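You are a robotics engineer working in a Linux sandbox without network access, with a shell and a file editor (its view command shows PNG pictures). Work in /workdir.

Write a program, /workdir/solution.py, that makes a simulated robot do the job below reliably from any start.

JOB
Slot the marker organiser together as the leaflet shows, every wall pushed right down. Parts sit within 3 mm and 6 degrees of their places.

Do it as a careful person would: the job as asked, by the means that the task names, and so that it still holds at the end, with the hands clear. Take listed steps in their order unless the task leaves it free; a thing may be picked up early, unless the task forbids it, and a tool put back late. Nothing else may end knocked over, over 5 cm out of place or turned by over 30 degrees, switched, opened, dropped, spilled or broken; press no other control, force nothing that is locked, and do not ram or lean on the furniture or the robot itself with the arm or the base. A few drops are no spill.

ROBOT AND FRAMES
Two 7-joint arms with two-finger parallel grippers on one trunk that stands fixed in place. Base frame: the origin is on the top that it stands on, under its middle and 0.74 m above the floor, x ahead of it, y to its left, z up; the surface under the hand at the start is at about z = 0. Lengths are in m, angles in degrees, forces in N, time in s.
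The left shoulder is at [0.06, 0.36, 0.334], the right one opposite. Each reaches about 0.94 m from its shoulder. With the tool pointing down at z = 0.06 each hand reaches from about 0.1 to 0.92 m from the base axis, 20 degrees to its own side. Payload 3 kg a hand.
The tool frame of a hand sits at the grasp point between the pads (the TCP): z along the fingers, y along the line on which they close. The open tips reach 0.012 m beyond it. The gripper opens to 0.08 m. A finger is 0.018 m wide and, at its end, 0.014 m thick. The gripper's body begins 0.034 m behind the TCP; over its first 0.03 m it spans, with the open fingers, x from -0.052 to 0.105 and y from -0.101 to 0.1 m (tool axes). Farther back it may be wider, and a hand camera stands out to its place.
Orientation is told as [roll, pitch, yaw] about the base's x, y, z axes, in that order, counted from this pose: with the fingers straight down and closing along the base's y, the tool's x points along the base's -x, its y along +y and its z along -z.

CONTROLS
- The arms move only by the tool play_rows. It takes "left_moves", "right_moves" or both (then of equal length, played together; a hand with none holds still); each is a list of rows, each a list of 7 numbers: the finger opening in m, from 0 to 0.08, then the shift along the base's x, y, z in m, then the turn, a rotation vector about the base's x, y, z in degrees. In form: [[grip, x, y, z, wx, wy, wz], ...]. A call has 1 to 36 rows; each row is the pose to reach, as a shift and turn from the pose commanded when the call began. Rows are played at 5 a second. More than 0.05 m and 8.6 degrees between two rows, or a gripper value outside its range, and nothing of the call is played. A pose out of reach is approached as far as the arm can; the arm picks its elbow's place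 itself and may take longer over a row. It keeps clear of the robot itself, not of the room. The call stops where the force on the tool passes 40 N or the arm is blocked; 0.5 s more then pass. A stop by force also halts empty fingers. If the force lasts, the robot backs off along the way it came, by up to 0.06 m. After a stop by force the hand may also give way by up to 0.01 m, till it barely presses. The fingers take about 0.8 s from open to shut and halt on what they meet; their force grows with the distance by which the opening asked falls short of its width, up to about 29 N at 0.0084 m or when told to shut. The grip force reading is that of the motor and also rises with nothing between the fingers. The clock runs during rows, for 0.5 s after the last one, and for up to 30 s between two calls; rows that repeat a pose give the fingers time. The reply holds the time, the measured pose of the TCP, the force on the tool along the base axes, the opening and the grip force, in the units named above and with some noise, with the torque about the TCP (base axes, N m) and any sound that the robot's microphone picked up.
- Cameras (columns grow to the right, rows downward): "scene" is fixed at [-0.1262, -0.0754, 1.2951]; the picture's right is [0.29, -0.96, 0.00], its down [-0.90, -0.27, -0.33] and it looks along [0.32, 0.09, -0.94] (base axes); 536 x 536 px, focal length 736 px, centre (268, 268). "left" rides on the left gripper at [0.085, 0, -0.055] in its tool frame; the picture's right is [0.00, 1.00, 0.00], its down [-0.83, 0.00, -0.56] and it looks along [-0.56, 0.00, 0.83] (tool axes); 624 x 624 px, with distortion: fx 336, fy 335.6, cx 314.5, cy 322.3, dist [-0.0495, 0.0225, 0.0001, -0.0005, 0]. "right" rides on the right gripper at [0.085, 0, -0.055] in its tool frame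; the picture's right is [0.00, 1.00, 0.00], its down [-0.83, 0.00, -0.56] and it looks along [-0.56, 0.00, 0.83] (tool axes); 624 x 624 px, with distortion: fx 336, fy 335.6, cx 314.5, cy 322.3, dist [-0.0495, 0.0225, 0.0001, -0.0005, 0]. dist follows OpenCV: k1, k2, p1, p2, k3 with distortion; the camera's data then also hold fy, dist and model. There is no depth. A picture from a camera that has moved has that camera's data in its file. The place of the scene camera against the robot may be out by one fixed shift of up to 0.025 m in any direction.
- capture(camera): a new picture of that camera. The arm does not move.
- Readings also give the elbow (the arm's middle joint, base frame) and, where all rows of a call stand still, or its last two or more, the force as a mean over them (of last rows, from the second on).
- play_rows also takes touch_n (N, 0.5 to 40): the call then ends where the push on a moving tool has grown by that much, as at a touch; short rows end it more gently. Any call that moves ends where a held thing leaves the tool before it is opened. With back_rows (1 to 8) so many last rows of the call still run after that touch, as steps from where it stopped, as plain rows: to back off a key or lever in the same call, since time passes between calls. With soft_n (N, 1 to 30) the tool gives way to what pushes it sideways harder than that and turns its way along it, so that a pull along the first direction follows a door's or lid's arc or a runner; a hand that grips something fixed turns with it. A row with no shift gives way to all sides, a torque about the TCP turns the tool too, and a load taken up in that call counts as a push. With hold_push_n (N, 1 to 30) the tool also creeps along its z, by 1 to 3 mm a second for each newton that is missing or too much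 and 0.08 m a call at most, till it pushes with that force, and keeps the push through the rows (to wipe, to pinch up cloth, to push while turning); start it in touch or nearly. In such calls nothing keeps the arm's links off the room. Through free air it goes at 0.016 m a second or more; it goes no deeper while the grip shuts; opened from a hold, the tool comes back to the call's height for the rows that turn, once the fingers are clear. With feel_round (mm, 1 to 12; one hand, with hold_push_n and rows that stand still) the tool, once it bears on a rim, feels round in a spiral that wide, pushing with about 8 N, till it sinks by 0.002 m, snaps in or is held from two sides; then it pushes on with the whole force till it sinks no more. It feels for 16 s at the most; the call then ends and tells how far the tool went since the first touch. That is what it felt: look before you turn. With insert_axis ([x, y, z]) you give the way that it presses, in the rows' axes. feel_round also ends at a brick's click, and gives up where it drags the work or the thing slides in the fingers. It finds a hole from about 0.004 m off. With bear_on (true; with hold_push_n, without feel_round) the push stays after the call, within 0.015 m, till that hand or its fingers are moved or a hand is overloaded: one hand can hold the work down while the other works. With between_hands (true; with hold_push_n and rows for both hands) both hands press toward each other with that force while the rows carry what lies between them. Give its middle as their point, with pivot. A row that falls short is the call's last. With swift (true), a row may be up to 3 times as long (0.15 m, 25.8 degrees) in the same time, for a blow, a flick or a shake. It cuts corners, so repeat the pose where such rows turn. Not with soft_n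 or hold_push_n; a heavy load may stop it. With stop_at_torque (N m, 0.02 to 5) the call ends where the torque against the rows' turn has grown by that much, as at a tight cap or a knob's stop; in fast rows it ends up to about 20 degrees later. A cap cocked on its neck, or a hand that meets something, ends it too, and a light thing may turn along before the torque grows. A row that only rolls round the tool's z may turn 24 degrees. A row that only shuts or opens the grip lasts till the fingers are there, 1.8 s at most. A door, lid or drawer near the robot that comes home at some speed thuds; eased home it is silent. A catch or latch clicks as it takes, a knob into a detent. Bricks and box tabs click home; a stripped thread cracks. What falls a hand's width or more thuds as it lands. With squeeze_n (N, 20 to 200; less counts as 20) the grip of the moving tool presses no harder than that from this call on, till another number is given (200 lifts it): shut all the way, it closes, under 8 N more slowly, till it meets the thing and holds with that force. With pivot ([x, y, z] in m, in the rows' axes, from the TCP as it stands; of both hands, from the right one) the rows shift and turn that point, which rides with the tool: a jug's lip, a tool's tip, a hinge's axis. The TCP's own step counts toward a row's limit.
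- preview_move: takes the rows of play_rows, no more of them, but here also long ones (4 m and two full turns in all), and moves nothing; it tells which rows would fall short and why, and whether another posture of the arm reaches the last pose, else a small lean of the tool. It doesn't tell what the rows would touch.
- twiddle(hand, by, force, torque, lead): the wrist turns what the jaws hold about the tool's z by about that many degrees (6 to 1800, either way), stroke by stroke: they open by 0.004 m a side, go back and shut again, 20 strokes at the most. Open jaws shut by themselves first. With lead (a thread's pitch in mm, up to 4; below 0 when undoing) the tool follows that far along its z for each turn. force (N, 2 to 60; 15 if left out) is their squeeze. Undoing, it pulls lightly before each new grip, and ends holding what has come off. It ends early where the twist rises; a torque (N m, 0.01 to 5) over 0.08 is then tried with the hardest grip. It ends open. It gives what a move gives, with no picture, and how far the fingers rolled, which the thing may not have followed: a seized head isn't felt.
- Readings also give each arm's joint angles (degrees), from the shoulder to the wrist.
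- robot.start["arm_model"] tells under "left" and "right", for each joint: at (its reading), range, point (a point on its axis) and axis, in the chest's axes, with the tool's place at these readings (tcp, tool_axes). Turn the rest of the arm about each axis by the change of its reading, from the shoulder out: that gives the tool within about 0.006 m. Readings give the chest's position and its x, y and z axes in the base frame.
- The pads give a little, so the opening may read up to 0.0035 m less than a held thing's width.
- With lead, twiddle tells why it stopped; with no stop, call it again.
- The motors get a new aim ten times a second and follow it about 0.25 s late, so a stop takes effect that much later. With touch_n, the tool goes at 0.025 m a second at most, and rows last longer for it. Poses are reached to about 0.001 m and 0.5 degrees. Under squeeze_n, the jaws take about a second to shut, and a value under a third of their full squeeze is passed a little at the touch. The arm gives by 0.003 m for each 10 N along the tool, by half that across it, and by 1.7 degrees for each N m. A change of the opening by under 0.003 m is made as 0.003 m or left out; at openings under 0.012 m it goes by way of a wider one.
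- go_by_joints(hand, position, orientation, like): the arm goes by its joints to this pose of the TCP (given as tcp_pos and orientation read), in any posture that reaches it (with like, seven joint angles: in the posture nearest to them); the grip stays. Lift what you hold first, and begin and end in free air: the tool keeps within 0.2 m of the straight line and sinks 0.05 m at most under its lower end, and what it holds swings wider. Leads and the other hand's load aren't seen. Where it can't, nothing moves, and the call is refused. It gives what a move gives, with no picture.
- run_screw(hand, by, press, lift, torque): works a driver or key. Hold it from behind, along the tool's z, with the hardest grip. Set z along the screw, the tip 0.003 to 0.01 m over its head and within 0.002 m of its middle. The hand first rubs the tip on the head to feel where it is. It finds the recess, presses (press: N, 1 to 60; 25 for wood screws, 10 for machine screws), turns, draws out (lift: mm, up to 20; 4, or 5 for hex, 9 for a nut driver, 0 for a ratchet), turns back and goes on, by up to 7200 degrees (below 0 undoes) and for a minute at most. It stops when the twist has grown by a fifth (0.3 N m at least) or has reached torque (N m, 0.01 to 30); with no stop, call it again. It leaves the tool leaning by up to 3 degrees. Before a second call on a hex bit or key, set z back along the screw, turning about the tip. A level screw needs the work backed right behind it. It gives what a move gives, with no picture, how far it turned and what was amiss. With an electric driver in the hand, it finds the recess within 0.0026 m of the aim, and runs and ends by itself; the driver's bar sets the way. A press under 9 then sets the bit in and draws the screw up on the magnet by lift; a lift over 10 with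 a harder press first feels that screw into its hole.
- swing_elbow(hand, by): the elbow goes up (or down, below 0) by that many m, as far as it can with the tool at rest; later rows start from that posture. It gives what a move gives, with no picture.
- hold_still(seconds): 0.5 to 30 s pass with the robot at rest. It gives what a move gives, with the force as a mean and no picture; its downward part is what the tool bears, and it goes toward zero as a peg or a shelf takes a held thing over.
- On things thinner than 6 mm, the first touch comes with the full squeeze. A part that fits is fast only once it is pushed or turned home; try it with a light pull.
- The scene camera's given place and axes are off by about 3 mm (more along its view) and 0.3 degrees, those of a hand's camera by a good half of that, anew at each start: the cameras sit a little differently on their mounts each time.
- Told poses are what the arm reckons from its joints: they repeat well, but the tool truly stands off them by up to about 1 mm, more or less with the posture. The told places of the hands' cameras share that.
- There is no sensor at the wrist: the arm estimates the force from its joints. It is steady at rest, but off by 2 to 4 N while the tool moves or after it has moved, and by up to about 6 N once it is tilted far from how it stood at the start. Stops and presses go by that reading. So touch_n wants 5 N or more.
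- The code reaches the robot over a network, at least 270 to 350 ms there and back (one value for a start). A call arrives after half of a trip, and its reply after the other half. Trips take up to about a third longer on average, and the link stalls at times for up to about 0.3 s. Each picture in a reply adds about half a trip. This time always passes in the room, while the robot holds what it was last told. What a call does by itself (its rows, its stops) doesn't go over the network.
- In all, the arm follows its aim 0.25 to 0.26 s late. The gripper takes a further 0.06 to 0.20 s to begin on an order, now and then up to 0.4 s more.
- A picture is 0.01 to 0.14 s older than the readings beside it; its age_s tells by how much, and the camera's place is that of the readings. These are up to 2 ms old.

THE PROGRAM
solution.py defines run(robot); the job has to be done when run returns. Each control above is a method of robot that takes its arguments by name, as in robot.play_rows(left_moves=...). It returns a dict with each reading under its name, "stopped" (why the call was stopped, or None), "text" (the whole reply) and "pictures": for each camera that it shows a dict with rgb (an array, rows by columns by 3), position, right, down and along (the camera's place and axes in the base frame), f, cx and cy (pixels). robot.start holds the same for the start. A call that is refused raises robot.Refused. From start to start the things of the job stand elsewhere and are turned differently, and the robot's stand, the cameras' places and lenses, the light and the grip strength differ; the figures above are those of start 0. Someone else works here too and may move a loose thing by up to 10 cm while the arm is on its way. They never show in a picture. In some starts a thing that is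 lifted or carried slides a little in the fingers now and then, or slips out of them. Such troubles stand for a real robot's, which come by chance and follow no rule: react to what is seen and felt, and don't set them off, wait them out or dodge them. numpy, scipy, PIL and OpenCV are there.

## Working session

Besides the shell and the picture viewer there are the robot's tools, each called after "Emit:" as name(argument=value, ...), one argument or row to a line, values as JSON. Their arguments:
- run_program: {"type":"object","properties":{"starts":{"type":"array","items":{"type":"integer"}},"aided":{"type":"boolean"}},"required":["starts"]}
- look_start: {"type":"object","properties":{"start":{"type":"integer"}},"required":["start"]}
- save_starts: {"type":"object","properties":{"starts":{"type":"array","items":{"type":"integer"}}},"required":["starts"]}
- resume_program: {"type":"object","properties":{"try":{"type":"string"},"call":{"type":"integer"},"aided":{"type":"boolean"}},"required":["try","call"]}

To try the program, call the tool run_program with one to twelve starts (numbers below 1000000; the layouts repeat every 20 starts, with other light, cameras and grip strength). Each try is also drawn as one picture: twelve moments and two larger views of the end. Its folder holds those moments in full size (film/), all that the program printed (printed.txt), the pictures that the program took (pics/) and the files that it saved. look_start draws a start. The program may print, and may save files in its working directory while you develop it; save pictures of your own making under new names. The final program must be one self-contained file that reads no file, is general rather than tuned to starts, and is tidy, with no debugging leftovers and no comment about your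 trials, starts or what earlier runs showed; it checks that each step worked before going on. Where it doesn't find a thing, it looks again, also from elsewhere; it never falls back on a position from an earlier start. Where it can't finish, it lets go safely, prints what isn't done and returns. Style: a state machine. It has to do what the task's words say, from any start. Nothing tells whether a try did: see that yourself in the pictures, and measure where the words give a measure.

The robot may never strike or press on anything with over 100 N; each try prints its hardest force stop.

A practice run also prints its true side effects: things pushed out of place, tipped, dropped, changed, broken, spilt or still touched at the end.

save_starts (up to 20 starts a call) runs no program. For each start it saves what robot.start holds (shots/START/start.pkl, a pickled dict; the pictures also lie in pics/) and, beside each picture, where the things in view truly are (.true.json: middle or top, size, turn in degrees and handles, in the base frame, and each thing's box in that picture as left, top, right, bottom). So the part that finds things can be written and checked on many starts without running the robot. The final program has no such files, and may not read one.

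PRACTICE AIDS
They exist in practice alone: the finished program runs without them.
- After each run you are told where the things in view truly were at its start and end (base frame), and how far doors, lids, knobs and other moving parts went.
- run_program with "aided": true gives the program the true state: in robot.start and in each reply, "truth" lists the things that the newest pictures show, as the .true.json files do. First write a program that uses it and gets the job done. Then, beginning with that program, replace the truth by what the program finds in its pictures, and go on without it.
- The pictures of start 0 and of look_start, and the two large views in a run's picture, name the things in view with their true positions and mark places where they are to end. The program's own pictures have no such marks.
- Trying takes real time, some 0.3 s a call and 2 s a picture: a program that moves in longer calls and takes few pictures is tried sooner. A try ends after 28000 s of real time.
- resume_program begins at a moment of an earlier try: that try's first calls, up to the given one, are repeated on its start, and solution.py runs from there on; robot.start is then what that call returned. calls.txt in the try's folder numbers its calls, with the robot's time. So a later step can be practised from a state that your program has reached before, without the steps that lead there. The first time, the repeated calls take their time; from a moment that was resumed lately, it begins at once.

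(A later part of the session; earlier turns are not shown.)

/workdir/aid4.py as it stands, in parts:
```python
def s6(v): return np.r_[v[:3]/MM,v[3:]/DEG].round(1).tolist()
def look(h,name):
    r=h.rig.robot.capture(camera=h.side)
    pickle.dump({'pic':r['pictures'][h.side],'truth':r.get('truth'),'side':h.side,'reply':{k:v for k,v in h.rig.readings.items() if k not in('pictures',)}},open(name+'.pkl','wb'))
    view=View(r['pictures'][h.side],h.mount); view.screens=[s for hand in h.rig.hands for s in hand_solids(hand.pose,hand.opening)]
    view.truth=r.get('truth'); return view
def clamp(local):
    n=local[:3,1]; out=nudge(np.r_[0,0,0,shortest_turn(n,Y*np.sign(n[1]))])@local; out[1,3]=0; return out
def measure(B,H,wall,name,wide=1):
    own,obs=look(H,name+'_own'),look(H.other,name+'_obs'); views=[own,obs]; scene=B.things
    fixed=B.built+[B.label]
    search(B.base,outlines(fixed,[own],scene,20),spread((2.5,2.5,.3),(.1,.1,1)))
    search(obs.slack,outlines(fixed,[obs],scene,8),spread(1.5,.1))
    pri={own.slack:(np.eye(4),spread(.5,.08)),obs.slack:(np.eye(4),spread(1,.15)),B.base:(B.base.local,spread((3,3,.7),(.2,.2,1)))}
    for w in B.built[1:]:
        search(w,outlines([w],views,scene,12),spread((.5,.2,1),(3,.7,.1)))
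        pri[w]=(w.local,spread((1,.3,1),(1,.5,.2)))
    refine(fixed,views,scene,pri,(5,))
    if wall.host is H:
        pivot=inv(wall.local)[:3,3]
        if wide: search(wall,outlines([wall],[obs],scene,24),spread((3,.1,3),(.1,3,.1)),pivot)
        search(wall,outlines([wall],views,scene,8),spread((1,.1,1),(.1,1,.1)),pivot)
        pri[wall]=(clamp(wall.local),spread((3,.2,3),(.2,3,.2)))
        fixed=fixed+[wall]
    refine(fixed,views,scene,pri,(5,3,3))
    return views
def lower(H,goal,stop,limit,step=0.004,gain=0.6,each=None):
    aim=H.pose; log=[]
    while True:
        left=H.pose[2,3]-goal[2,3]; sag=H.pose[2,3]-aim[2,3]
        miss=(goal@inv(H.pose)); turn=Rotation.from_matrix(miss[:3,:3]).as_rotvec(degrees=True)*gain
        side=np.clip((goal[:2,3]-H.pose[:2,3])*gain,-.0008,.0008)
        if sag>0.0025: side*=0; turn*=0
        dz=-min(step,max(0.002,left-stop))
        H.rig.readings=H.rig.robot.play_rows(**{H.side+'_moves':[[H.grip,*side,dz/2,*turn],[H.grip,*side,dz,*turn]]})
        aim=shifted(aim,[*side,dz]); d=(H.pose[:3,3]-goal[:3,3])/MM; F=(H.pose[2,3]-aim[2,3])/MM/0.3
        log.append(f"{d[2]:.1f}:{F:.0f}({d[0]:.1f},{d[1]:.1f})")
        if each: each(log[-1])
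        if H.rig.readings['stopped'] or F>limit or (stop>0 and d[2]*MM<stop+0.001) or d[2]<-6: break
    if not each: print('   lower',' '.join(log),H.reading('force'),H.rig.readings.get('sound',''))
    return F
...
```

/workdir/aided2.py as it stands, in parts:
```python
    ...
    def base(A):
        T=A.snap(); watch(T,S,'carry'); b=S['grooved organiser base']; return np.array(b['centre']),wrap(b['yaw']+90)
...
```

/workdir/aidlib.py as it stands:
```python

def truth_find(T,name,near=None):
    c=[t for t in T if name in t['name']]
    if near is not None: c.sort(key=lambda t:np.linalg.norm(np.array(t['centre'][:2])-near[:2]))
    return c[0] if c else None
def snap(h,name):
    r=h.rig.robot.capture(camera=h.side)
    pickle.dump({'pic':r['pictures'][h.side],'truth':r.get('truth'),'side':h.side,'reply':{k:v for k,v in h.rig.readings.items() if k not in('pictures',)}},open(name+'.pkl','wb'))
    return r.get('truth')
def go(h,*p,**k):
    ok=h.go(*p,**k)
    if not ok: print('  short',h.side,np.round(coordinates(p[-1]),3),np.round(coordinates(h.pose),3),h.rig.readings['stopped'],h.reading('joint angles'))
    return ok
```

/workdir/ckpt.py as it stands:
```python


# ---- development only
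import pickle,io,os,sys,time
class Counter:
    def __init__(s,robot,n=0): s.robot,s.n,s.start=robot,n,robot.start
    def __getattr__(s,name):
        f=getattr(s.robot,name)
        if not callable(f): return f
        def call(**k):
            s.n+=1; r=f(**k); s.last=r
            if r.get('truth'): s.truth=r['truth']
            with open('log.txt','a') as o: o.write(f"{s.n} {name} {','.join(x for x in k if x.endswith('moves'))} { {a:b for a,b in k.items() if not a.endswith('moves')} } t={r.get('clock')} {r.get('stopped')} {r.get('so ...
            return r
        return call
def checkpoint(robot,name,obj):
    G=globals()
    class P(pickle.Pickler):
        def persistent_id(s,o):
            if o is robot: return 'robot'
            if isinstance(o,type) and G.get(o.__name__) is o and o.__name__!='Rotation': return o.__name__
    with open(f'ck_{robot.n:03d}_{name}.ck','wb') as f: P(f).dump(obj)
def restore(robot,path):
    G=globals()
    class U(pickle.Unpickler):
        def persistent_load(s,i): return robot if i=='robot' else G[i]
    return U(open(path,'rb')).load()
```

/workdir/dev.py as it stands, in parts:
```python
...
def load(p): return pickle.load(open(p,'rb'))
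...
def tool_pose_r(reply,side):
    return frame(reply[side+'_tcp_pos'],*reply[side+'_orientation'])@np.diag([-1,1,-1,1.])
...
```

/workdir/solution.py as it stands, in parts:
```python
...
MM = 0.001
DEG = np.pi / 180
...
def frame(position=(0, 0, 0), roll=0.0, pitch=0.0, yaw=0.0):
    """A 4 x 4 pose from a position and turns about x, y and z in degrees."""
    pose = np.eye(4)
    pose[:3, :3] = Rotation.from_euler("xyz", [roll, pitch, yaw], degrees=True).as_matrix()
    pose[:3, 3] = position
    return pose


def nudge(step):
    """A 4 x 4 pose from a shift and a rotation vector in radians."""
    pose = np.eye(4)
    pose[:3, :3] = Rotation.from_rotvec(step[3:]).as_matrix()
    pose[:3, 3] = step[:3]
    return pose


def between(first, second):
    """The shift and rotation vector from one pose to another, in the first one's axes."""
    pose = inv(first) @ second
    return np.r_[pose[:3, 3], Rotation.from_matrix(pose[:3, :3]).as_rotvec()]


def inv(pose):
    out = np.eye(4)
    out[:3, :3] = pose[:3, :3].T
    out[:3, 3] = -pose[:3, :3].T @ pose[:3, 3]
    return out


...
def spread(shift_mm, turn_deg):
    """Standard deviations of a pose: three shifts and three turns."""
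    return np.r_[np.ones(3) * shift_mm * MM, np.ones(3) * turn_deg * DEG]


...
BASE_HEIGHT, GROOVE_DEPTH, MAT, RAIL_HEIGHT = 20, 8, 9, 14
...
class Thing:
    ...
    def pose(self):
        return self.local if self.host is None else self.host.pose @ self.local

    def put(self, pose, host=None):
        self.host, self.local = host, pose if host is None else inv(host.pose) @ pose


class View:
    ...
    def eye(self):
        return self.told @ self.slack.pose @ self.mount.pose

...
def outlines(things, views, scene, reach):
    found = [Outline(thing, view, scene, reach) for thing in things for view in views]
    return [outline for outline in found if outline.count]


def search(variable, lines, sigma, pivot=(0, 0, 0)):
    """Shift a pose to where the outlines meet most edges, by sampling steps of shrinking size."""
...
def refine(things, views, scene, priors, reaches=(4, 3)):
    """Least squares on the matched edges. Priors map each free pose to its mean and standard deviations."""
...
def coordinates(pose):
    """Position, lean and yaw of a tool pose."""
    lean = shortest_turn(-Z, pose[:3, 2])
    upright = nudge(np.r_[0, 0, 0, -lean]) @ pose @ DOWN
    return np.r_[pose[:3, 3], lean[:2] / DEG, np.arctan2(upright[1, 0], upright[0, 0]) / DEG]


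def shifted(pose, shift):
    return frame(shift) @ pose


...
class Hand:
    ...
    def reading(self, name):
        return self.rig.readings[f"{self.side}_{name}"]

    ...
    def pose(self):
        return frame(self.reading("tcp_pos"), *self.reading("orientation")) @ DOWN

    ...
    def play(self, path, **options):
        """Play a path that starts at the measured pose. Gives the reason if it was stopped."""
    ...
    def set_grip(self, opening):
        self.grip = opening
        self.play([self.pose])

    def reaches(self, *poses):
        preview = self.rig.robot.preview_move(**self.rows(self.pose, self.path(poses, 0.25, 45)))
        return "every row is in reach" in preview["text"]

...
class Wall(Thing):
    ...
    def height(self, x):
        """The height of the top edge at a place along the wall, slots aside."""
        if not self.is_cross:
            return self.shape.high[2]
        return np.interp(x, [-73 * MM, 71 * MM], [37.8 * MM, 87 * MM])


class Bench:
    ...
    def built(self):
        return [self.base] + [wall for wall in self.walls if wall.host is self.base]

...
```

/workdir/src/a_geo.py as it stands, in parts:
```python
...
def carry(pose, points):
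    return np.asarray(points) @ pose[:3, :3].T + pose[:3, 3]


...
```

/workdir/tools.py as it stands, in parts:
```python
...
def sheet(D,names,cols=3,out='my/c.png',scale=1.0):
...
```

View /workdir/my/c.png

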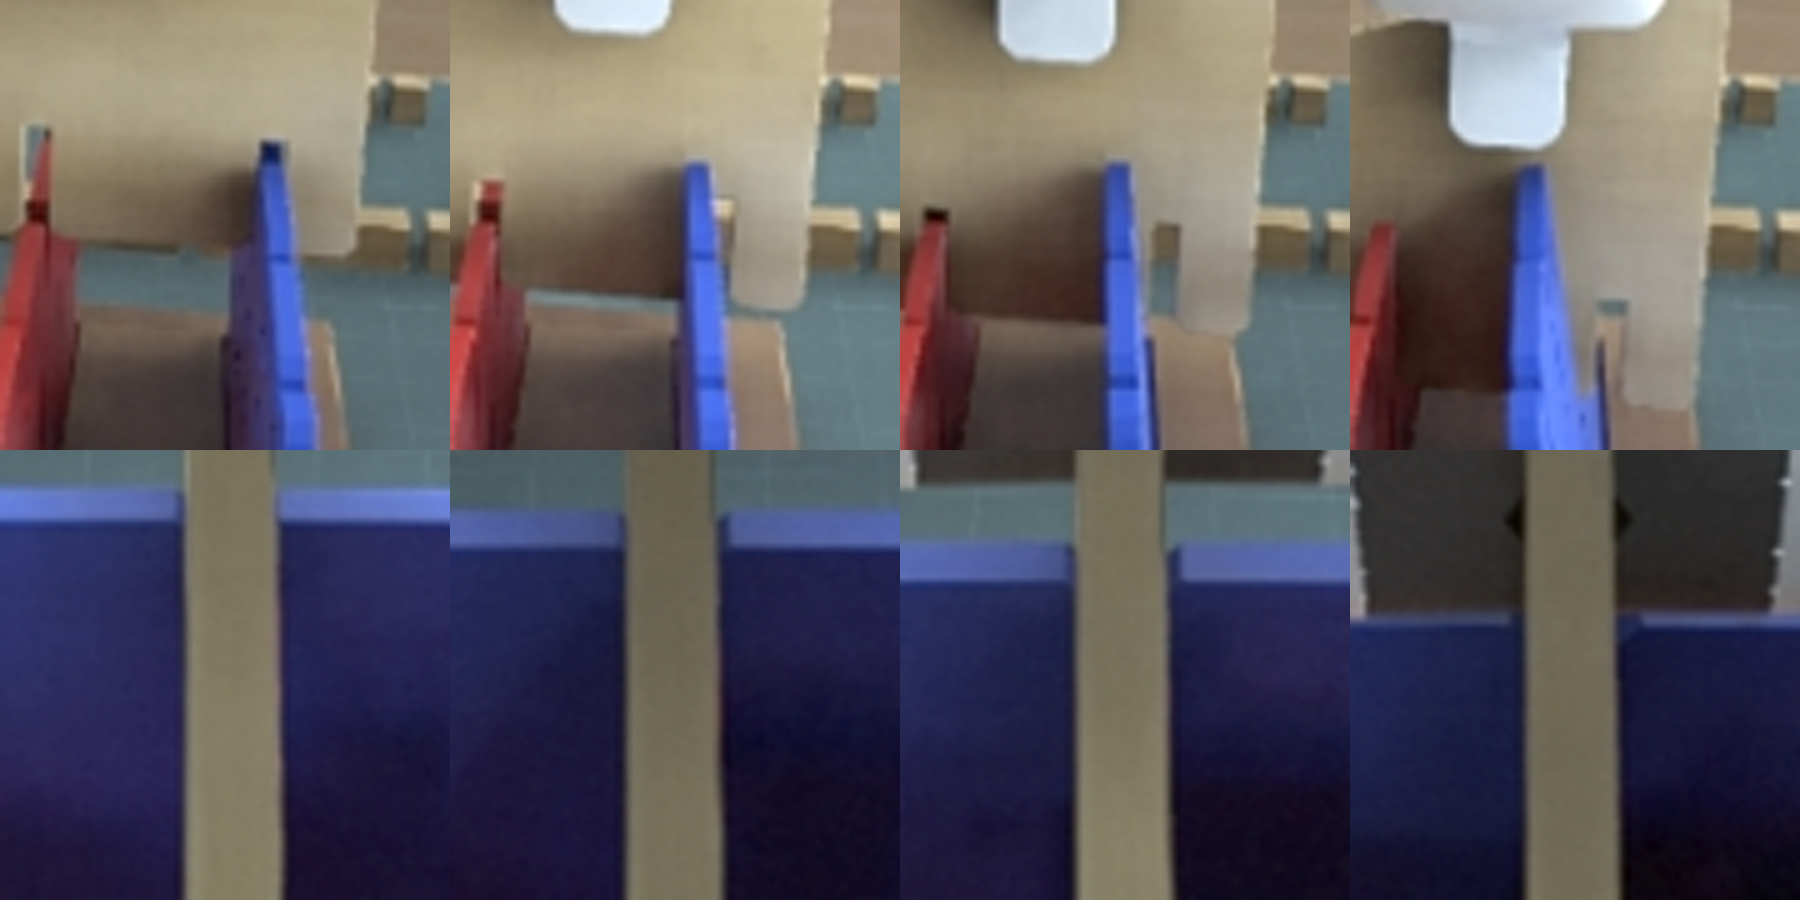

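```bash
cd /workdir; cat > exp1.py <<'EOF'
def run(robot):
    robot=Counter(robot,148); rig,B=restore(robot,'/workdir/runs/018_start3/ck_148_cr0.ck'); rig.readings=robot.start
    H=rig.left; wall=B.cross_walls[0]; k=[0]
    def see(t=''):
        k[0]+=1; v=measure(B,H,wall,f'e{k[0]}',0); e=s6(between(B.base.pose@wall.seat,wall.pose)); T=v[1].truth
        print(t,e,'lean',[round(float(between(w.seat,w.local)[3]/DEG),1) for w in B.long_walls],'true',truth_find(T,'blue')['tilt'],np.round(H.reading('force')).astype(int),'base',(B.base.pose[:2,3]*1000).round(1))
    at=lambda x,h:B.base.pose@frame((x*MM,-0.0011,h*MM))@wall.seat@inv(wall.local)
    H.go(at(0,70)); H.go(at(0,64))
    for x,h in ((0,57),(5,57),(5,53),(5,49),(5,45),(0,45),(0,41),(0,37),(0,33),(0,30)):
        H.go(at(x,h),step=0.004); see((x,h))
EOF
cat src/*.py ckpt.py aidlib.py aid4.py exp1.py > solution.py
```

```text
(no output)
```

Emit:
resume_program(
  try="018_start3",
  call=148,
  aided=true,
)

```text
start 3: the program ran to its end; ended at 285 s after 32 calls; force stops 0; side effects: cross wall is still touched; picture: runs/021_start3/film.png
truly, at the start (base frame, m): yellow long wall middle [0.361, 0.172, 0.034], turned -90.0 degrees; orange long wall middle [0.237, 0.172, 0.041], turned -90.0 degrees; red long wall middle [0.423, 0.172, 0.048], turned -90.0 degrees; blue long wall middle [0.299, 0.172, 0.055], turned -90.0 degrees; sloping cross wall middle [0.315, -0.188, 0.052], turned 0.0 degrees; sloping cross wall middle [0.315, -0.228, 0.052], turned -180.0 degrees; sloping cross wall middle [0.315, -0.268, 0.052], turned 0.0 degrees; sloping cross wall middle [0.315, -0.308, 0.052], turned 0.0 degrees; sloping cross wall middle [0.315, -0.348, 0.052], turned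 -180.0 degrees; organiser leaflet middle [0.629, 0.069, 0.133], turned -91.0 degrees; organiser work board middle [0.355, -0.05, 0.012], turned -90.0 degrees; grooved organiser base middle [0.315, -0.05, 0.019], turned -90.0 degrees
truly, at the end (base frame, m): yellow long wall middle [0.254, -0.052, 0.046], turned -89.0 degrees; orange long wall middle [0.292, -0.051, 0.053], turned -89.0 degrees; red long wall middle [0.334, -0.05, 0.06], turned -89.0 degrees; blue long wall middle [0.369, -0.049, 0.066], turned -89.0 degrees; sloping cross wall middle [0.313, -0.05, 0.103], turned 1.0 degrees; sloping cross wall middle [0.315, -0.228, 0.052], turned -180.0 degrees; sloping cross wall middle [0.315, -0.268, 0.052], turned 0.0 degrees; sloping cross wall middle [0.315, -0.308, 0.052], turned 0.0 degrees; sloping cross wall middle [0.315, -0.348, 0.052], turned -180.0 degrees; grooved organiser base middle [0.314, -0.051, 0.019], turned -89.0 degrees; organiser work board middle [0.355, -0.05, 0.012], turned -90.0 degrees; organiser leaflet middle [0.629, 0.069, 0.133], turned -91.0 degrees
(0, 57) [-1.3, -1.5, 56.4, -0.0, 0.5, -0.2] lean [-4.9, -1.0, 1.8, 0.2] true 5 [0 0 3] base [313.6 -51.9]
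(5, 57) [4.6, -2.0, 56.4, -0.1, -0.3, 0.4] lean [-1.6, 2.9, 1.2, 3.7] true 1 [0 0 0] base [313.8 -51.9]
(5, 53) [5.4, -1.6, 54.5, 0.4, 0.2, 0.0] lean [-0.8, 3.5, 1.4, 4.4] true 1 [ 2 -1  4] base [313.5 -51.7]
(5, 49) [5.2, -1.6, 49.3, 0.1, -0.2, -0.2] lean [-1.0, 3.1, 1.4, 4.4] true 1 [ 2 -2  4] base [313.6 -51.6]
(5, 45) [5.4, -1.9, 45.8, 0.1, 0.0, -0.0] lean [-0.9, 3.1, 1.4, 4.6] true 1 [ 2 -3  6] base [313.8 -51.6]
(0, 45) [1.3, -2.1, 45.5, -0.1, 0.1, 0.1] lean [-3.7, 1.4, -2.7, 0.5] true 4 [ 3 -4  4] base [313.1 -50.9]
(0, 41) [-0.6, -2.1, 42.1, -0.0, 0.1, 0.1] lean [-4.9, 1.0, -3.8, 0.3] true 5 [ 5 -5 10] base [313.2 -51.1]
(0, 37) [-1.0, -1.8, 37.0, 0.1, -0.1, 0.0] lean [-5.6, 0.9, -4.0, 0.2] true 6 [ 0 -8  9] base [313.2 -50.9]
(0, 33) [-1.4, -1.9, 34.4, -0.0, 0.2, -0.1] lean [-6.6, 0.9, -3.9, 0.2] true 7 [-1 -9 14] base [313.3 -50.7]
(0, 30) [-0.6, -2.0, 31.1, 0.0, 0.8, -0.1] lean [-6.9, 1.0, -3.6, 0.3] true 7 [-3 -9 14] base [313.6 -50.6]
```

```bash
cd /workdir; python -c "
from dev import *
np.set_printoptions(precision=4)
for f in ['018_start3/cr0_rack','018_start3/cr0_0_own','018_start3/cr0_1_own']+['018_start3/cr0_s%d_own'%k for k in (1,2,3,4,6,9)]+['021_start3/e%d_own'%k for k in (1,2,5,8,10)]:
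    d=load('runs/'+f+'.pkl'); r=d['reply']; T=tool_pose_r(r,'left')
    c=[t for t in d['truth'] if 'cross' in t['name']]; c.sort(key=lambda t:-t['centre'][1]); b=[t for t in d['truth'] if 'base' in t['name']][0]; bl=[t for t in d['truth'] if 'blue' in t['name']][0]
    print(f,r['left_tcp_pos'],r['left_orientation'],'wallc from tool',carry(T,(0.040,0,0.0225)),'true',c[0]['centre'],c[0]['yaw'],'base',b['centre'][:2],b['yaw'],'blue',bl['centre'][:2])
"
```

```text
018_start3/cr0_rack [0.3548, -0.1877, 0.1451] [-0.1, 0.1, 0.3] wallc from tool [ 0.3148 -0.1879  0.1227] true [0.315, -0.188, 0.052] 0.0 base [0.314, -0.052] -89.0 blue [0.374, -0.051]
018_start3/cr0_0_own [0.3529, -0.0526, 0.1899] [0.3, -0.1, 1.0] wallc from tool [ 0.3129 -0.0532  0.1673] true [0.313, -0.053, 0.167] 1.0 base [0.314, -0.052] -89.0 blue [0.374, -0.051]
018_start3/cr0_1_own [0.3522, -0.0508, 0.1796] [-0.5, 0.1, 1.0] wallc from tool [ 0.3122 -0.0517  0.1572] true [0.312, -0.051, 0.157] 1.0 base [0.314, -0.052] -89.0 blue [0.374, -0.051]
018_start3/cr0_s1_own [0.3534, -0.0501, 0.1706] [-0.5, -0.2, 0.9] wallc from tool [ 0.3135 -0.0509  0.148 ] true [0.314, -0.05, 0.148] 1.0 base [0.314, -0.052] -89.0 blue [0.374, -0.051]
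018_start3/cr0_s2_own [0.3533, -0.0506, 0.1659] [-0.5, -0.3, 0.6] wallc from tool [ 0.3134 -0.0512  0.1432] true [0.313, -0.051, 0.143] 1.0 base [0.314, -0.052] -89.0 blue [0.374, -0.051]
018_start3/cr0_s3_own [0.3531, -0.051, 0.1608] [-0.9, 0.0, 1.0] wallc from tool [ 0.3131 -0.0521  0.1383] true [0.313, -0.052, 0.138] 1.0 base [0.314, -0.052] -89.0 blue [0.373, -0.051]
018_start3/cr0_s4_own [0.3531, -0.0507, 0.1556] [-0.9, 0.2, 1.0] wallc from tool [ 0.313  -0.0518  0.1332] true [0.314, -0.052, 0.133] 1.0 base [0.314, -0.052] -89.0 blue [0.374, -0.051]
018_start3/cr0_s6_own [0.3531, -0.0507, 0.1458] [-0.6, 0.3, 1.0] wallc from tool [ 0.313  -0.0516  0.1235] true [0.313, -0.051, 0.123] 1.0 base [0.314, -0.052] -89.0 blue [0.369, -0.051]
018_start3/cr0_s9_own [0.3533, -0.0508, 0.1311] [-0.6, 0.2, 1.0] wallc from tool [ 0.3132 -0.0517  0.1087] true [0.314, -0.051, 0.108] 1.0 base [0.314, -0.052] -89.0 blue [0.366, -0.051]
021_start3/e1_own [0.3525, -0.0509, 0.1516] [-0.8, 0.6, 0.8] wallc from tool [ 0.3123 -0.0518  0.1295] true [0.312, -0.051, 0.129] 1.0 base [0.314, -0.052] -89.0 blue [0.37, -0.051]
021_start3/e2_own [0.3582, -0.0506, 0.1525] [-1.0, 0.2, 1.3] wallc from tool [ 0.3181 -0.0519  0.1301] true [0.318, -0.052, 0.13] 1.0 base [0.314, -0.052] -89.0 blue [0.373, -0.051]
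021_start3/e5_own [0.3587, -0.0502, 0.1413] [-1.1, -0.1, 0.8] wallc from tool [ 0.3187 -0.0512  0.1187] true [0.319, -0.051, 0.118] 1.0 base [0.314, -0.052] -89.0 blue [0.373, -0.051]
021_start3/e8_own [0.3515, -0.0495, 0.1323] [-1.2, -0.3, 0.8] wallc from tool [ 0.3116 -0.0505  0.1096] true [0.312, -0.05, 0.109] 1.0 base [0.313, -0.051] -89.0 blue [0.369, -0.05]
021_start3/e10_own [0.3535, -0.0493, 0.1258] [-1.3, 0.3, 0.8] wallc from tool [ 0.3134 -0.0504  0.1035] true [0.313, -0.05, 0.103] 1.0 base [0.314, -0.051] -89.0 blue [0.369, -0.05]
```

```bash
cd /workdir; python - <<'EOF'
s=open('aid4.py').read()
a=s.index('def measure('); b=s.index('def lower(')
s=s[:a]+'''def flat(pose): return frame((*pose[:2,3],MAT*MM),yaw=np.arctan2(pose[1,0],pose[0,0])/DEG)
def seated(w):
    d=between(w.seat,w.local); return w.seat@nudge(d*([0,0,1,0,1,0] if w.is_cross else [0,0,1,1,1,0]))
def measure(B,H,wall,name,wide=1):
    own,obs=look(H,name+'_own'),look(H.other,name+'_obs'); views=[own,obs]; scene=B.things
    fixed=B.built+[B.label]; B.base.local=flat(B.base.local)
    search(B.base,outlines(fixed,[own],scene,20),spread((2.5,2.5,.1),(.01,.01,1)))
    search(obs.slack,outlines(fixed,[obs],scene,8),spread(1.5,.1))
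    pri={own.slack:(np.eye(4),spread(.5,.08)),obs.slack:(np.eye(4),spread(1,.15)),B.base:(flat(B.base.local),spread((3,3,.5),(.03,.03,1)))}
    for w in B.built[1:]:
        search(w,outlines([w],views,scene,12),spread((.5,.1,1),(3,.7,.05)))
        pri[w]=(seated(w),spread((.7,.2,1),(1,.5,.1)))
    refine(fixed,views,scene,pri,(5,))
    if wall.host is H:
        pivot=inv(wall.local)[:3,3]
        if wide: search(wall,outlines([wall],[obs],scene,24),spread((3,.1,3),(.1,3,.1)),pivot)
        search(wall,outlines([wall],views,scene,8),spread((1,.1,1),(.1,1,.1)),pivot)
        pri[wall]=(clamp(wall.local),spread((3,.1,3),(.1,3,.1)))
        fixed=fixed+[wall]
    refine(fixed,views,scene,pri,(5,3,3))
    return views
'''+s[b:]
open('aid4.py','w').write(s)
EOF
cat > exp1.py <<'EOF'
def run(robot):
    robot=Counter(robot,148); rig,B=restore(robot,'/workdir/runs/018_start3/ck_148_cr0.ck'); rig.readings=robot.start
    H=rig.left; wall=B.cross_walls[0]; k=[0]
    def see(t=''):
        k[0]+=1; v=measure(B,H,wall,f'e{k[0]}',0); e=s6(between(B.base.pose@wall.seat,wall.pose)); T=v[1].truth
        print(t,e,'lean',[round(float(between(w.seat,w.local)[3]/DEG),1) for w in B.long_walls],'y',[round(float(between(w.seat,w.local)[0]/MM),1) for w in B.long_walls],truth_find(T,'blue')['tilt'],np.round(H.reading('force')).astype(int),(B.base.pose[:2,3]*1000).round(1),H.reading('orientation')[0])
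    at=lambda x,h:B.base.pose@frame((x*MM,between(B.long_walls[0].seat,B.long_walls[0].local)[0],h*MM))@wall.seat@inv(wall.local)
    see(); see()
    H.go(at(0,72)); H.go(at(0,66)); see()
    for x,h in ((0,62),(0,59),(0,56),(0,52),(0,46),(0,40),(0,32)):
        H.go(at(x,h),step=0.004); see((x,h))
EOF
cat src/*.py ckpt.py aidlib.py aid4.py exp1.py > solution.py
```

```text
(no output)
```

Emit:
resume_program(
  try="018_start3",
  call=148,
  aided=true,
)

```text
start 3: the program ran to its end; ended at 282 s after 29 calls; force stops 0; side effects: cross wall is still touched; picture: runs/022_start3/film.png
truly, at the start (base frame, m): yellow long wall middle [0.361, 0.172, 0.034], turned -90.0 degrees; orange long wall middle [0.237, 0.172, 0.041], turned -90.0 degrees; red long wall middle [0.423, 0.172, 0.048], turned -90.0 degrees; blue long wall middle [0.299, 0.172, 0.055], turned -90.0 degrees; sloping cross wall middle [0.315, -0.188, 0.052], turned 0.0 degrees; sloping cross wall middle [0.315, -0.228, 0.052], turned -180.0 degrees; sloping cross wall middle [0.315, -0.268, 0.052], turned 0.0 degrees; sloping cross wall middle [0.315, -0.308, 0.052], turned 0.0 degrees; sloping cross wall middle [0.315, -0.348, 0.052], turned -180.0 degrees; organiser leaflet middle [0.629, 0.069, 0.133], turned -91.0 degrees; organiser work board middle [0.355, -0.05, 0.012], turned -90.0 degrees; grooved organiser base middle [0.315, -0.05, 0.019], turned -90.0 degrees
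truly, at the end (base frame, m): yellow long wall middle [0.254, -0.053, 0.046], turned -89.0 degrees; orange long wall middle [0.294, -0.052, 0.053], turned -89.0 degrees; red long wall middle [0.334, -0.052, 0.06], turned -89.0 degrees; blue long wall middle [0.366, -0.051, 0.066], turned -89.0 degrees; sloping cross wall middle [0.313, -0.052, 0.106], turned 1.0 degrees; sloping cross wall middle [0.315, -0.228, 0.052], turned -180.0 degrees; sloping cross wall middle [0.315, -0.268, 0.052], turned 0.0 degrees; sloping cross wall middle [0.315, -0.308, 0.052], turned 0.0 degrees; sloping cross wall middle [0.315, -0.348, 0.052], turned -180.0 degrees; grooved organiser base middle [0.314, -0.052, 0.019], turned -89.0 degrees; organiser work board middle [0.355, -0.05, 0.012], turned -90.0 degrees; organiser leaflet middle [0.629, 0.069, 0.133], turned -91.0 degrees
 [0.1, 1.0, 77.9, -0.4, -0.1, 0.1] lean [-0.2, -0.3, 1.8, -0.0] y [0.1, -0.5, 0.1, -0.6] 0 [2 0 0] [313.5 -52. ] -0.4
 [0.1, 1.0, 78.0, -0.4, -0.1, 0.1] lean [-0.2, -0.3, 1.7, 0.0] y [0.1, -0.5, 0.2, -0.4] 0 [2 0 0] [313.6 -52. ] -0.4
 [0.5, -0.3, 66.5, -0.2, 0.3, -0.2] lean [0.1, -0.3, 1.5, -0.0] y [0.0, -0.3, 0.2, -0.3] 0 [1 0 5] [313.5 -51.6] -0.2
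(0, 62) [0.2, -0.6, 62.7, -0.4, -0.2, 0.3] lean [-0.1, -0.3, 1.3, -0.0] y [-0.0, -0.4, 0.2, -0.4] 0 [2 0 3] [313.5 -51.8] -0.4
(0, 59) [-0.7, 0.0, 57.5, -0.0, 0.5, -0.1] lean [-3.2, -0.4, 1.3, -0.0] y [0.0, -0.4, 0.1, -0.3] 3 [ 0 -2  1] [313.7 -51.9] 0.0
(0, 56) [-0.4, 0.3, 55.9, 0.4, -0.1, 0.0] lean [-4.7, -0.4, 1.3, -0.0] y [-0.0, -0.4, 0.1, -0.3] 5 [ 2 -2  2] [313.5 -51.4] 0.4
(0, 52) [-0.5, 0.2, 51.6, 0.2, 0.6, -0.0] lean [-7.8, -0.4, 1.3, -0.1] y [0.2, -0.3, 0.2, -0.3] 8 [ 1 -1  2] [313.7 -51.9] 0.2
(0, 46) [0.7, 0.1, 47.4, -0.2, -0.6, 0.1] lean [-9.0, -0.1, 1.3, -0.0] y [0.2, -0.2, 0.2, -0.2] 9 [1 0 4] [313.3 -51.9] -0.2
(0, 40) [0.2, -0.0, 39.8, -0.0, 0.2, 0.1] lean [-10.5, 0.1, 1.1, -0.0] y [0.1, -0.1, 0.1, -0.2] 11 [ 2 -1  4] [313.5 -51.7] 0.0
(0, 32) [0.2, 0.1, 31.9, 0.0, -0.2, 0.1] lean [-10.2, 0.2, 1.1, 0.1] y [0.2, -0.1, 0.2, -0.4] 11 [ 1 -2  3] [313.5 -51.8] 0.0
```

```bash
cd /workdir; python -c "
from tools import *
for D,n in (('021_start3',10),('020_start3',8)):
  for k in range(1,n+1):
    d=load(f'runs/{D}/e{k}_obs.pkl'); T=d['truth']
    c=[t for t in T if 'cross' in t['name']]; c.sort(key=lambda t:-t['centre'][1])
    print(D,k,[(t['name'][:3],t['centre'][0],t['tilt']) for t in T if 'long' in t['name']],c[0]['centre'],c[0]['tilt'],c[0]['foot_top_z'])
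sheet('runs/021_start3',['e1_obs','e2_obs','e6_obs'],3)
im=cv2.imread('my/c.png'); cv2.imwrite('my/c.png',cv2.resize(np.hstack([im[230:540,624*i+160:624*i+460] for i in range(3)]),None,fx=2,fy=2,interpolation=cv2.INTER_CUBIC))
"
```

```text
021_start3 1 [('yel', 0.254, 0), ('ora', 0.294, 2), ('red', 0.333, 1), ('blu', 0.37, 5)] [0.312, -0.052, 0.129] 1 [0.085, 0.173]
021_start3 2 [('yel', 0.254, 0), ('ora', 0.294, 1), ('red', 0.336, 3), ('blu', 0.373, 1)] [0.318, -0.052, 0.129] 1 [0.086, 0.173]
021_start3 3 [('yel', 0.254, 0), ('ora', 0.294, 1), ('red', 0.336, 4), ('blu', 0.373, 1)] [0.319, -0.051, 0.127] 1 [0.083, 0.171]
021_start3 4 [('yel', 0.254, 0), ('ora', 0.294, 1), ('red', 0.336, 3), ('blu', 0.373, 1)] [0.319, -0.051, 0.122] 1 [0.078, 0.166]
021_start3 5 [('yel', 0.254, 0), ('ora', 0.294, 1), ('red', 0.336, 3), ('blu', 0.373, 1)] [0.319, -0.051, 0.118] 1 [0.075, 0.162]
021_start3 6 [('yel', 0.253, 0), ('ora', 0.292, 3), ('red', 0.334, 1), ('blu', 0.37, 4)] [0.314, -0.05, 0.118] 1 [0.074, 0.161]
021_start3 7 [('yel', 0.253, 0), ('ora', 0.291, 4), ('red', 0.334, 1), ('blu', 0.37, 5)] [0.312, -0.05, 0.114] 1 [0.071, 0.158]
021_start3 8 [('yel', 0.254, 0), ('ora', 0.291, 4), ('red', 0.334, 1), ('blu', 0.369, 6)] [0.312, -0.05, 0.109] 1 [0.065, 0.153]
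021_start3 9 [('yel', 0.254, 0), ('ora', 0.292, 4), ('red', 0.334, 1), ('blu', 0.369, 7)] [0.312, -0.05, 0.107] 1 [0.063, 0.151]
021_start3 10 [('yel', 0.254, 0), ('ora', 0.292, 4), ('red', 0.334, 1), ('blu', 0.369, 7)] [0.313, -0.05, 0.103] 1 [0.059, 0.148]
020_start3 1 [('yel', 0.254, 0), ('ora', 0.295, 2), ('red', 0.333, 1), ('blu', 0.367, 9)] [0.313, -0.052, 0.101] 0 [0.057, 0.144]
020_start3 2 [('yel', 0.254, 0), ('ora', 0.295, 2), ('red', 0.333, 1), ('blu', 0.368, 8)] [0.315, -0.052, 0.102] 1 [0.058, 0.146]
020_start3 3 [('yel', 0.254, 0), ('ora', 0.295, 2), ('red', 0.333, 1), ('blu', 0.368, 8)] [0.315, -0.052, 0.102] 1 [0.058, 0.146]
020_start3 4 [('yel', 0.255, 3), ('ora', 0.295, 2), ('red', 0.333, 1), ('blu', 0.374, 0)] [0.326, -0.052, 0.109] 8 [0.055, 0.163]
020_start3 5 [('yel', 0.255, 3), ('ora', 0.295, 2), ('red', 0.333, 1), ('blu', 0.374, 0)] [0.326, -0.052, 0.109] 8 [0.055, 0.163]
020_start3 6 [('yel', 0.255, 3), ('ora', 0.295, 2), ('red', 0.333, 1), ('blu', 0.374, 0)] [0.326, -0.052, 0.109] 8 [0.055, 0.163]
020_start3 7 [('yel', 0.255, 3), ('ora', 0.295, 2), ('red', 0.334, 1), ('blu', 0.377, 4)] [0.324, -0.052, 0.093] 0 [0.049, 0.136]
020_start3 8 [('yel', 0.255, 3), ('ora', 0.295, 2), ('red', 0.334, 1), ('blu', 0.377, 4)] [0.324, -0.052, 0.093] 0 [0.049, 0.136]
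```

View /workdir/my/c.png

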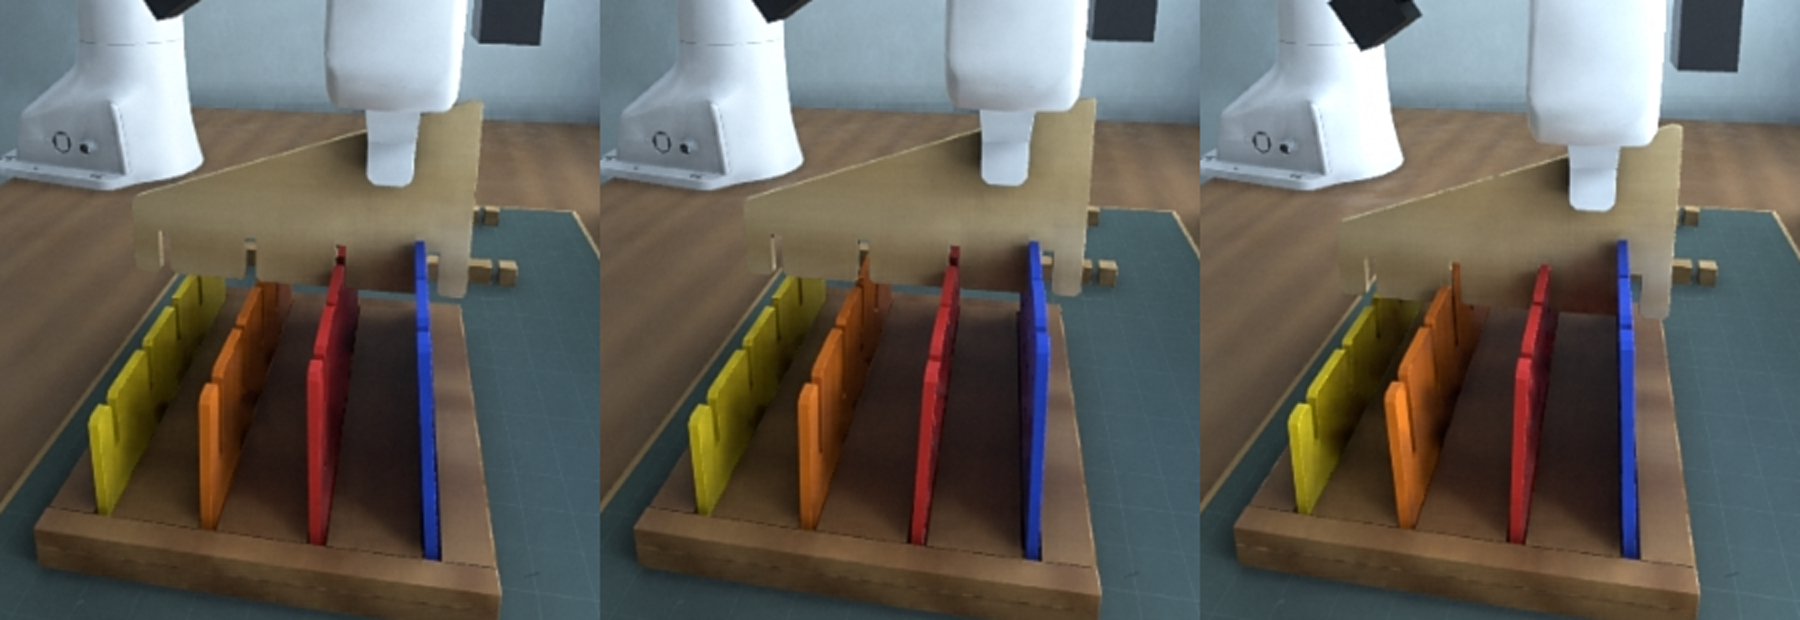

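```bash
cd /workdir; cat > exp1.py <<'EOF'
def run(robot):
    robot=Counter(robot,135); rig,B=restore(robot,'/workdir/runs/018_start3/ck_135_long.ck'); rig.readings=robot.start
    L,H=rig.hands; wall=B.cross_walls[0]; k=[0]; TP=tool_pose; wall.seat=frame((0,0,0.02)); B.base.local=flat(B.base.local)
    def see(t=''):
        k[0]+=1; v=measure(B,H,wall,f'e{k[0]}',0); e=s6(between(B.base.pose@wall.seat,wall.pose)); T=v[1].truth
        print(t,e,'lean',[round(float(between(w.seat,w.local)[3]/DEG),1) for w in B.long_walls],'y',[round(float(between(w.seat,w.local)[0]/MM),1) for w in B.long_walls],truth_find(T,'blue')['tilt'],np.round(H.reading('force')).astype(int),(B.base.pose[:2,3]*1000).round(1))
    g=wall.pose@TP((0.040,0,wall.height(0.04)-0.010),0); H.grip=0.018
    go(H,shifted(g,[0,0,0.15]),shifted(g,[0,0,0.07])); v=look(H,'rack')
    search(wall,outlines([wall],[v],B.things,12),spread((2,1,.3),(1,.2,.3)))
    refine([wall],[v],B.things,{wall:(wall.local,spread((1,1,.3),(.5,.2,.5)))})
    g=wall.pose@TP((0.040,0,wall.height(0.04)-0.010),0); g=TP(g[:3,3],coordinates(g)[5]); go(H,g,step=0.02); H.set_grip(0)
    wall.put(wall.pose,H); wall.local=clamp(wall.local)
    at=lambda x,h:B.base.pose@frame((x*MM,between(B.long_walls[0].seat,B.long_walls[0].local)[0],h*MM))@wall.seat@inv(wall.local)
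    go(H,shifted(g,[0,0,0.125]),at(0,105),at(0,93),step=0.02); print(H.opening)
    hold=lambda d,u=0:B.base.pose@TP((0.060,0.083+d,0.089+u),90,(-85,0))
    for x,y in ((0.265,0.05),(0.265,-0.05),(0.315,0.15),(0.315,0.05)):
        p=TP((x+0.06,y+0.083,0.098),90,(-85,0)); print(x,y,L.reaches(shifted(p,[0,0.1,0.2]),shifted(p,[0,0.1,0.03]),p))
    L.grip=0.08; go(L,hold(0.1,0.2),hold(0.1,0.03)); print(L.reading('joint angles'),L.reading('elbow'))
    measure(B,H,wall,'w',1); see(); H.go(at(0,86)); H.go(at(0,78)); see(); H.go(at(0,72)); H.go(at(0,66)); see()
    L.grip=0.03; go(L,hold(0.03),hold(0),step=0.02); L.set_grip(0.008); print(L.reading('joint angles'),L.opening); see('hold')
    checkpoint(robot,'hold',(rig,B))
    for h in (52,36,24,14):
        F=lower(H,at(0,0),h*MM,18,0.004); see(h)
        if F>18: break
    else:
        L.grip=0.03; go(L,hold(0),hold(0.1,0.03),step=0.02); F=lower(H,at(0,0),0,20,0.004); see()
        H.play([frame((0,0,F*0.3*MM))@H.pose]); wall.put(wall.pose,B.base); H.set_grip(0.014); H.go(shifted(H.pose,[0,0,0.07])); see('free')
        checkpoint(robot,'one',(rig,B))
EOF
cat src/*.py ckpt.py aidlib.py aid4.py exp1.py > solution.py
```

```text
(no output)
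```

Emit:
resume_program(
  try="018_start3",
  call=135,
  aided=true,
)

```text
start 3: the program ran to its end; ended at 314 s after 63 calls; force stops 1, the hardest at 44 N; side effects: none; picture: runs/023_start3/film.png
truly, at the start (base frame, m): yellow long wall middle [0.361, 0.172, 0.034], turned -90.0 degrees; orange long wall middle [0.237, 0.172, 0.041], turned -90.0 degrees; red long wall middle [0.423, 0.172, 0.048], turned -90.0 degrees; blue long wall middle [0.299, 0.172, 0.055], turned -90.0 degrees; sloping cross wall middle [0.315, -0.188, 0.052], turned 0.0 degrees; sloping cross wall middle [0.315, -0.228, 0.052], turned -180.0 degrees; sloping cross wall middle [0.315, -0.268, 0.052], turned 0.0 degrees; sloping cross wall middle [0.315, -0.308, 0.052], turned 0.0 degrees; sloping cross wall middle [0.315, -0.348, 0.052], turned -180.0 degrees; organiser leaflet middle [0.629, 0.069, 0.133], turned -91.0 degrees; organiser work board middle [0.355, -0.05, 0.012], turned -90.0 degrees; grooved organiser base middle [0.315, -0.05, 0.019], turned -90.0 degrees
truly, at the end (base frame, m): yellow long wall middle [0.255, -0.053, 0.046], turned -89.0 degrees; orange long wall middle [0.295, -0.052, 0.053], turned -89.0 degrees; red long wall middle [0.336, -0.052, 0.06], turned -89.0 degrees; blue long wall middle [0.374, -0.051, 0.067], turned -89.0 degrees; sloping cross wall middle [0.315, -0.052, 0.073], turned 1.0 degrees; sloping cross wall middle [0.315, -0.228, 0.052], turned -180.0 degrees; sloping cross wall middle [0.315, -0.268, 0.052], turned 0.0 degrees; sloping cross wall middle [0.315, -0.308, 0.052], turned 0.0 degrees; sloping cross wall middle [0.315, -0.348, 0.052], turned -180.0 degrees; grooved organiser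 base middle [0.314, -0.052, 0.019], turned -89.0 degrees; organiser work board middle [0.355, -0.05, 0.012], turned -90.0 degrees; organiser leaflet middle [0.629, 0.069, 0.133], turned -91.0 degrees
0.004
0.265 0.05 False
0.265 -0.05 False
0.315 0.15 False
0.315 0.05 False
[-8.4, 19.3, 13.1, 155.5, 94.1, 80.4, 5.3] [0.2409, 0.3679, 0.6059]
 [1.4, 1.3, 92.4, 0.0, -0.3, -0.1] lean [0.3, -0.2, 1.8, 0.2] y [0.6, -0.1, 0.5, 0.5] 0 [ 0 -1 -2] [312.9 -52.6]
 [0.5, -0.6, 76.9, 0.1, -0.3, 0.5] lean [0.1, -0.1, 1.8, 0.2] y [0.6, -0.1, 0.4, 0.5] 0 [ 1 -1  2] [312.9 -52.6]
 [0.9, 0.9, 66.9, 0.1, -0.1, -0.0] lean [0.3, -0.1, 1.5, 0.2] y [0.5, -0.1, 0.3, 0.4] 0 [ 0 -2  3] [312.9 -52.8]
[-1.3, 29.3, 22.7, 147.7, 108.8, 73.3, 1.2] 0.008
hold [1.1, 0.5, 67.1, 0.1, -0.5, -0.1] lean [0.2, -0.1, 1.4, 0.2] y [0.3, -0.2, 0.3, 0.0] 0 [ 0 -1  2] [312.8 -52.4]
   lower 63.4:-0(0.2,0.1) 59.4:-0(-0.4,0.1) 55.5:0(0.4,0.3) 51.9:-0(0.1,0.0) [1.4, -0.9, 3.1] 
52 [-0.3, 0.2, 51.1, 0.2, 0.0, -0.1] lean [-2.1, -0.5, 1.3, 0.1] y [0.1, -0.2, 0.2, 0.1] 2 [ 1 -1  3] [313.2 -51.9]
   lower 47.1:0(-0.2,-0.4) 43.3:1(-0.1,0.1) 39.0:-0(-0.3,-0.3) 35.9:-1(0.2,-0.2) [2.8, 0.0, 3.1] 
36 [-0.4, 0.2, 36.2, 0.1, 0.2, 0.4] lean [-2.4, -0.5, 1.2, 0.1] y [0.3, 0.1, 0.4, 0.2] 3 [3 0 3] [313.4 -52.3]
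   lower 31.9:-1(-0.1,0.1) 28.0:-0(0.1,0.3) 24.5:1(-0.1,-0.1) [-0.2, -0.1, 4.5] 
24 [-1.3, 0.1, 25.0, -0.0, -0.9, -0.1] lean [-2.3, -0.5, 1.2, 0.2] y [0.2, 0.0, 0.2, 0.1] 2 [0 0 4] [313.5 -52.2]
   lower 21.3:-1(-2.0,0.1) 19.6:6(-1.2,0.0) 13.1:-2(-0.7,0.1) [-1.2, 0.3, 4.6] 
14 [-1.3, 0.1, 13.3, -0.0, 0.2, 0.0] lean [-1.6, -0.5, -0.4, -0.3] y [0.2, 0.0, 0.3, -0.0] 2 [-1  0  5] [313.5 -52. ]
   lower 8.9:0(-0.7,-0.4) 5.3:1(-0.5,-0.1) 1.9:3(0.2,-0.1) 1.9:10(0.2,0.0) 1.8:16(0.2,0.1) 1.8:23(0.4,0.2) [-9.1, -6.5, 26.4] 
 [1.3, 0.7, 1.0, 0.2, 0.7, 0.0] lean [1.5, 1.9, 1.9, 1.0] y [0.2, 0.1, 0.3, 0.2] 1 [-9 -6 26] [313.7 -52. ]
free [1.1, 0.1, -0.5, -0.1, -0.3, -0.1] lean [0.2, 2.1, 2.1, 1.7] y [0.2, 0.1, 0.3, 0.4] 0 [ 1 -1 -1] [313.3 -52.4]
```

```bash
cd /workdir; grep -n preview runs/023_start3/calls.txt | head -3; grep -n "preview\|[^e] $" runs/023_start3/log.txt | head; tail -2 runs/023_start3/log.txt; tail -1 runs/023_start3/calls.txt; grep -v None runs/018_start3/log.txt; ls runs/023_start3/film; python -c "
from tools import *
import glob
sheet('runs/023_start3',['e3_obs','e6_obs','e6_own'],3)
a=cv2.imread('my/c.png'); f=sorted(glob.glob('runs/023_start3/film/*'))
b=[cv2.imread(x) for x in (f[4],f[8],f[11])]; b=np.hstack([cv2.resize(x,(624,int(624*x.shape[0]/x.shape[1]))) for x in b])
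cv2.imwrite('my/c.png',np.vstack([a,b]))"
```

```text
141:141 247.5 s preview_move
142:142 247.9 s preview_move
143:143 248.2 s preview_move
6:141 preview_move left_moves {} t=None None 
7:142 preview_move left_moves {} t=None None 
8:143 preview_move left_moves {} t=None None 
9:144 preview_move left_moves {} t=None None 
197 capture  {'camera': 'right'} t=None None 
198 capture  {'camera': 'left'} t=None None 
198 313.8 s capture
103 play_rows right_moves {} t=183.3 stopped in row 2 (right hand): the force on the tool passed its limit at 44 N (the readings are from after the stop); the commanded pose is now the measured one 
00_0s.png
01_23s.png
02_44s.png
03_66s.png
04_87s.png
05_108s.png
06_139s.png
07_166s.png
08_196s.png
09_232s.png
10_275s.png
11_314s.png
```

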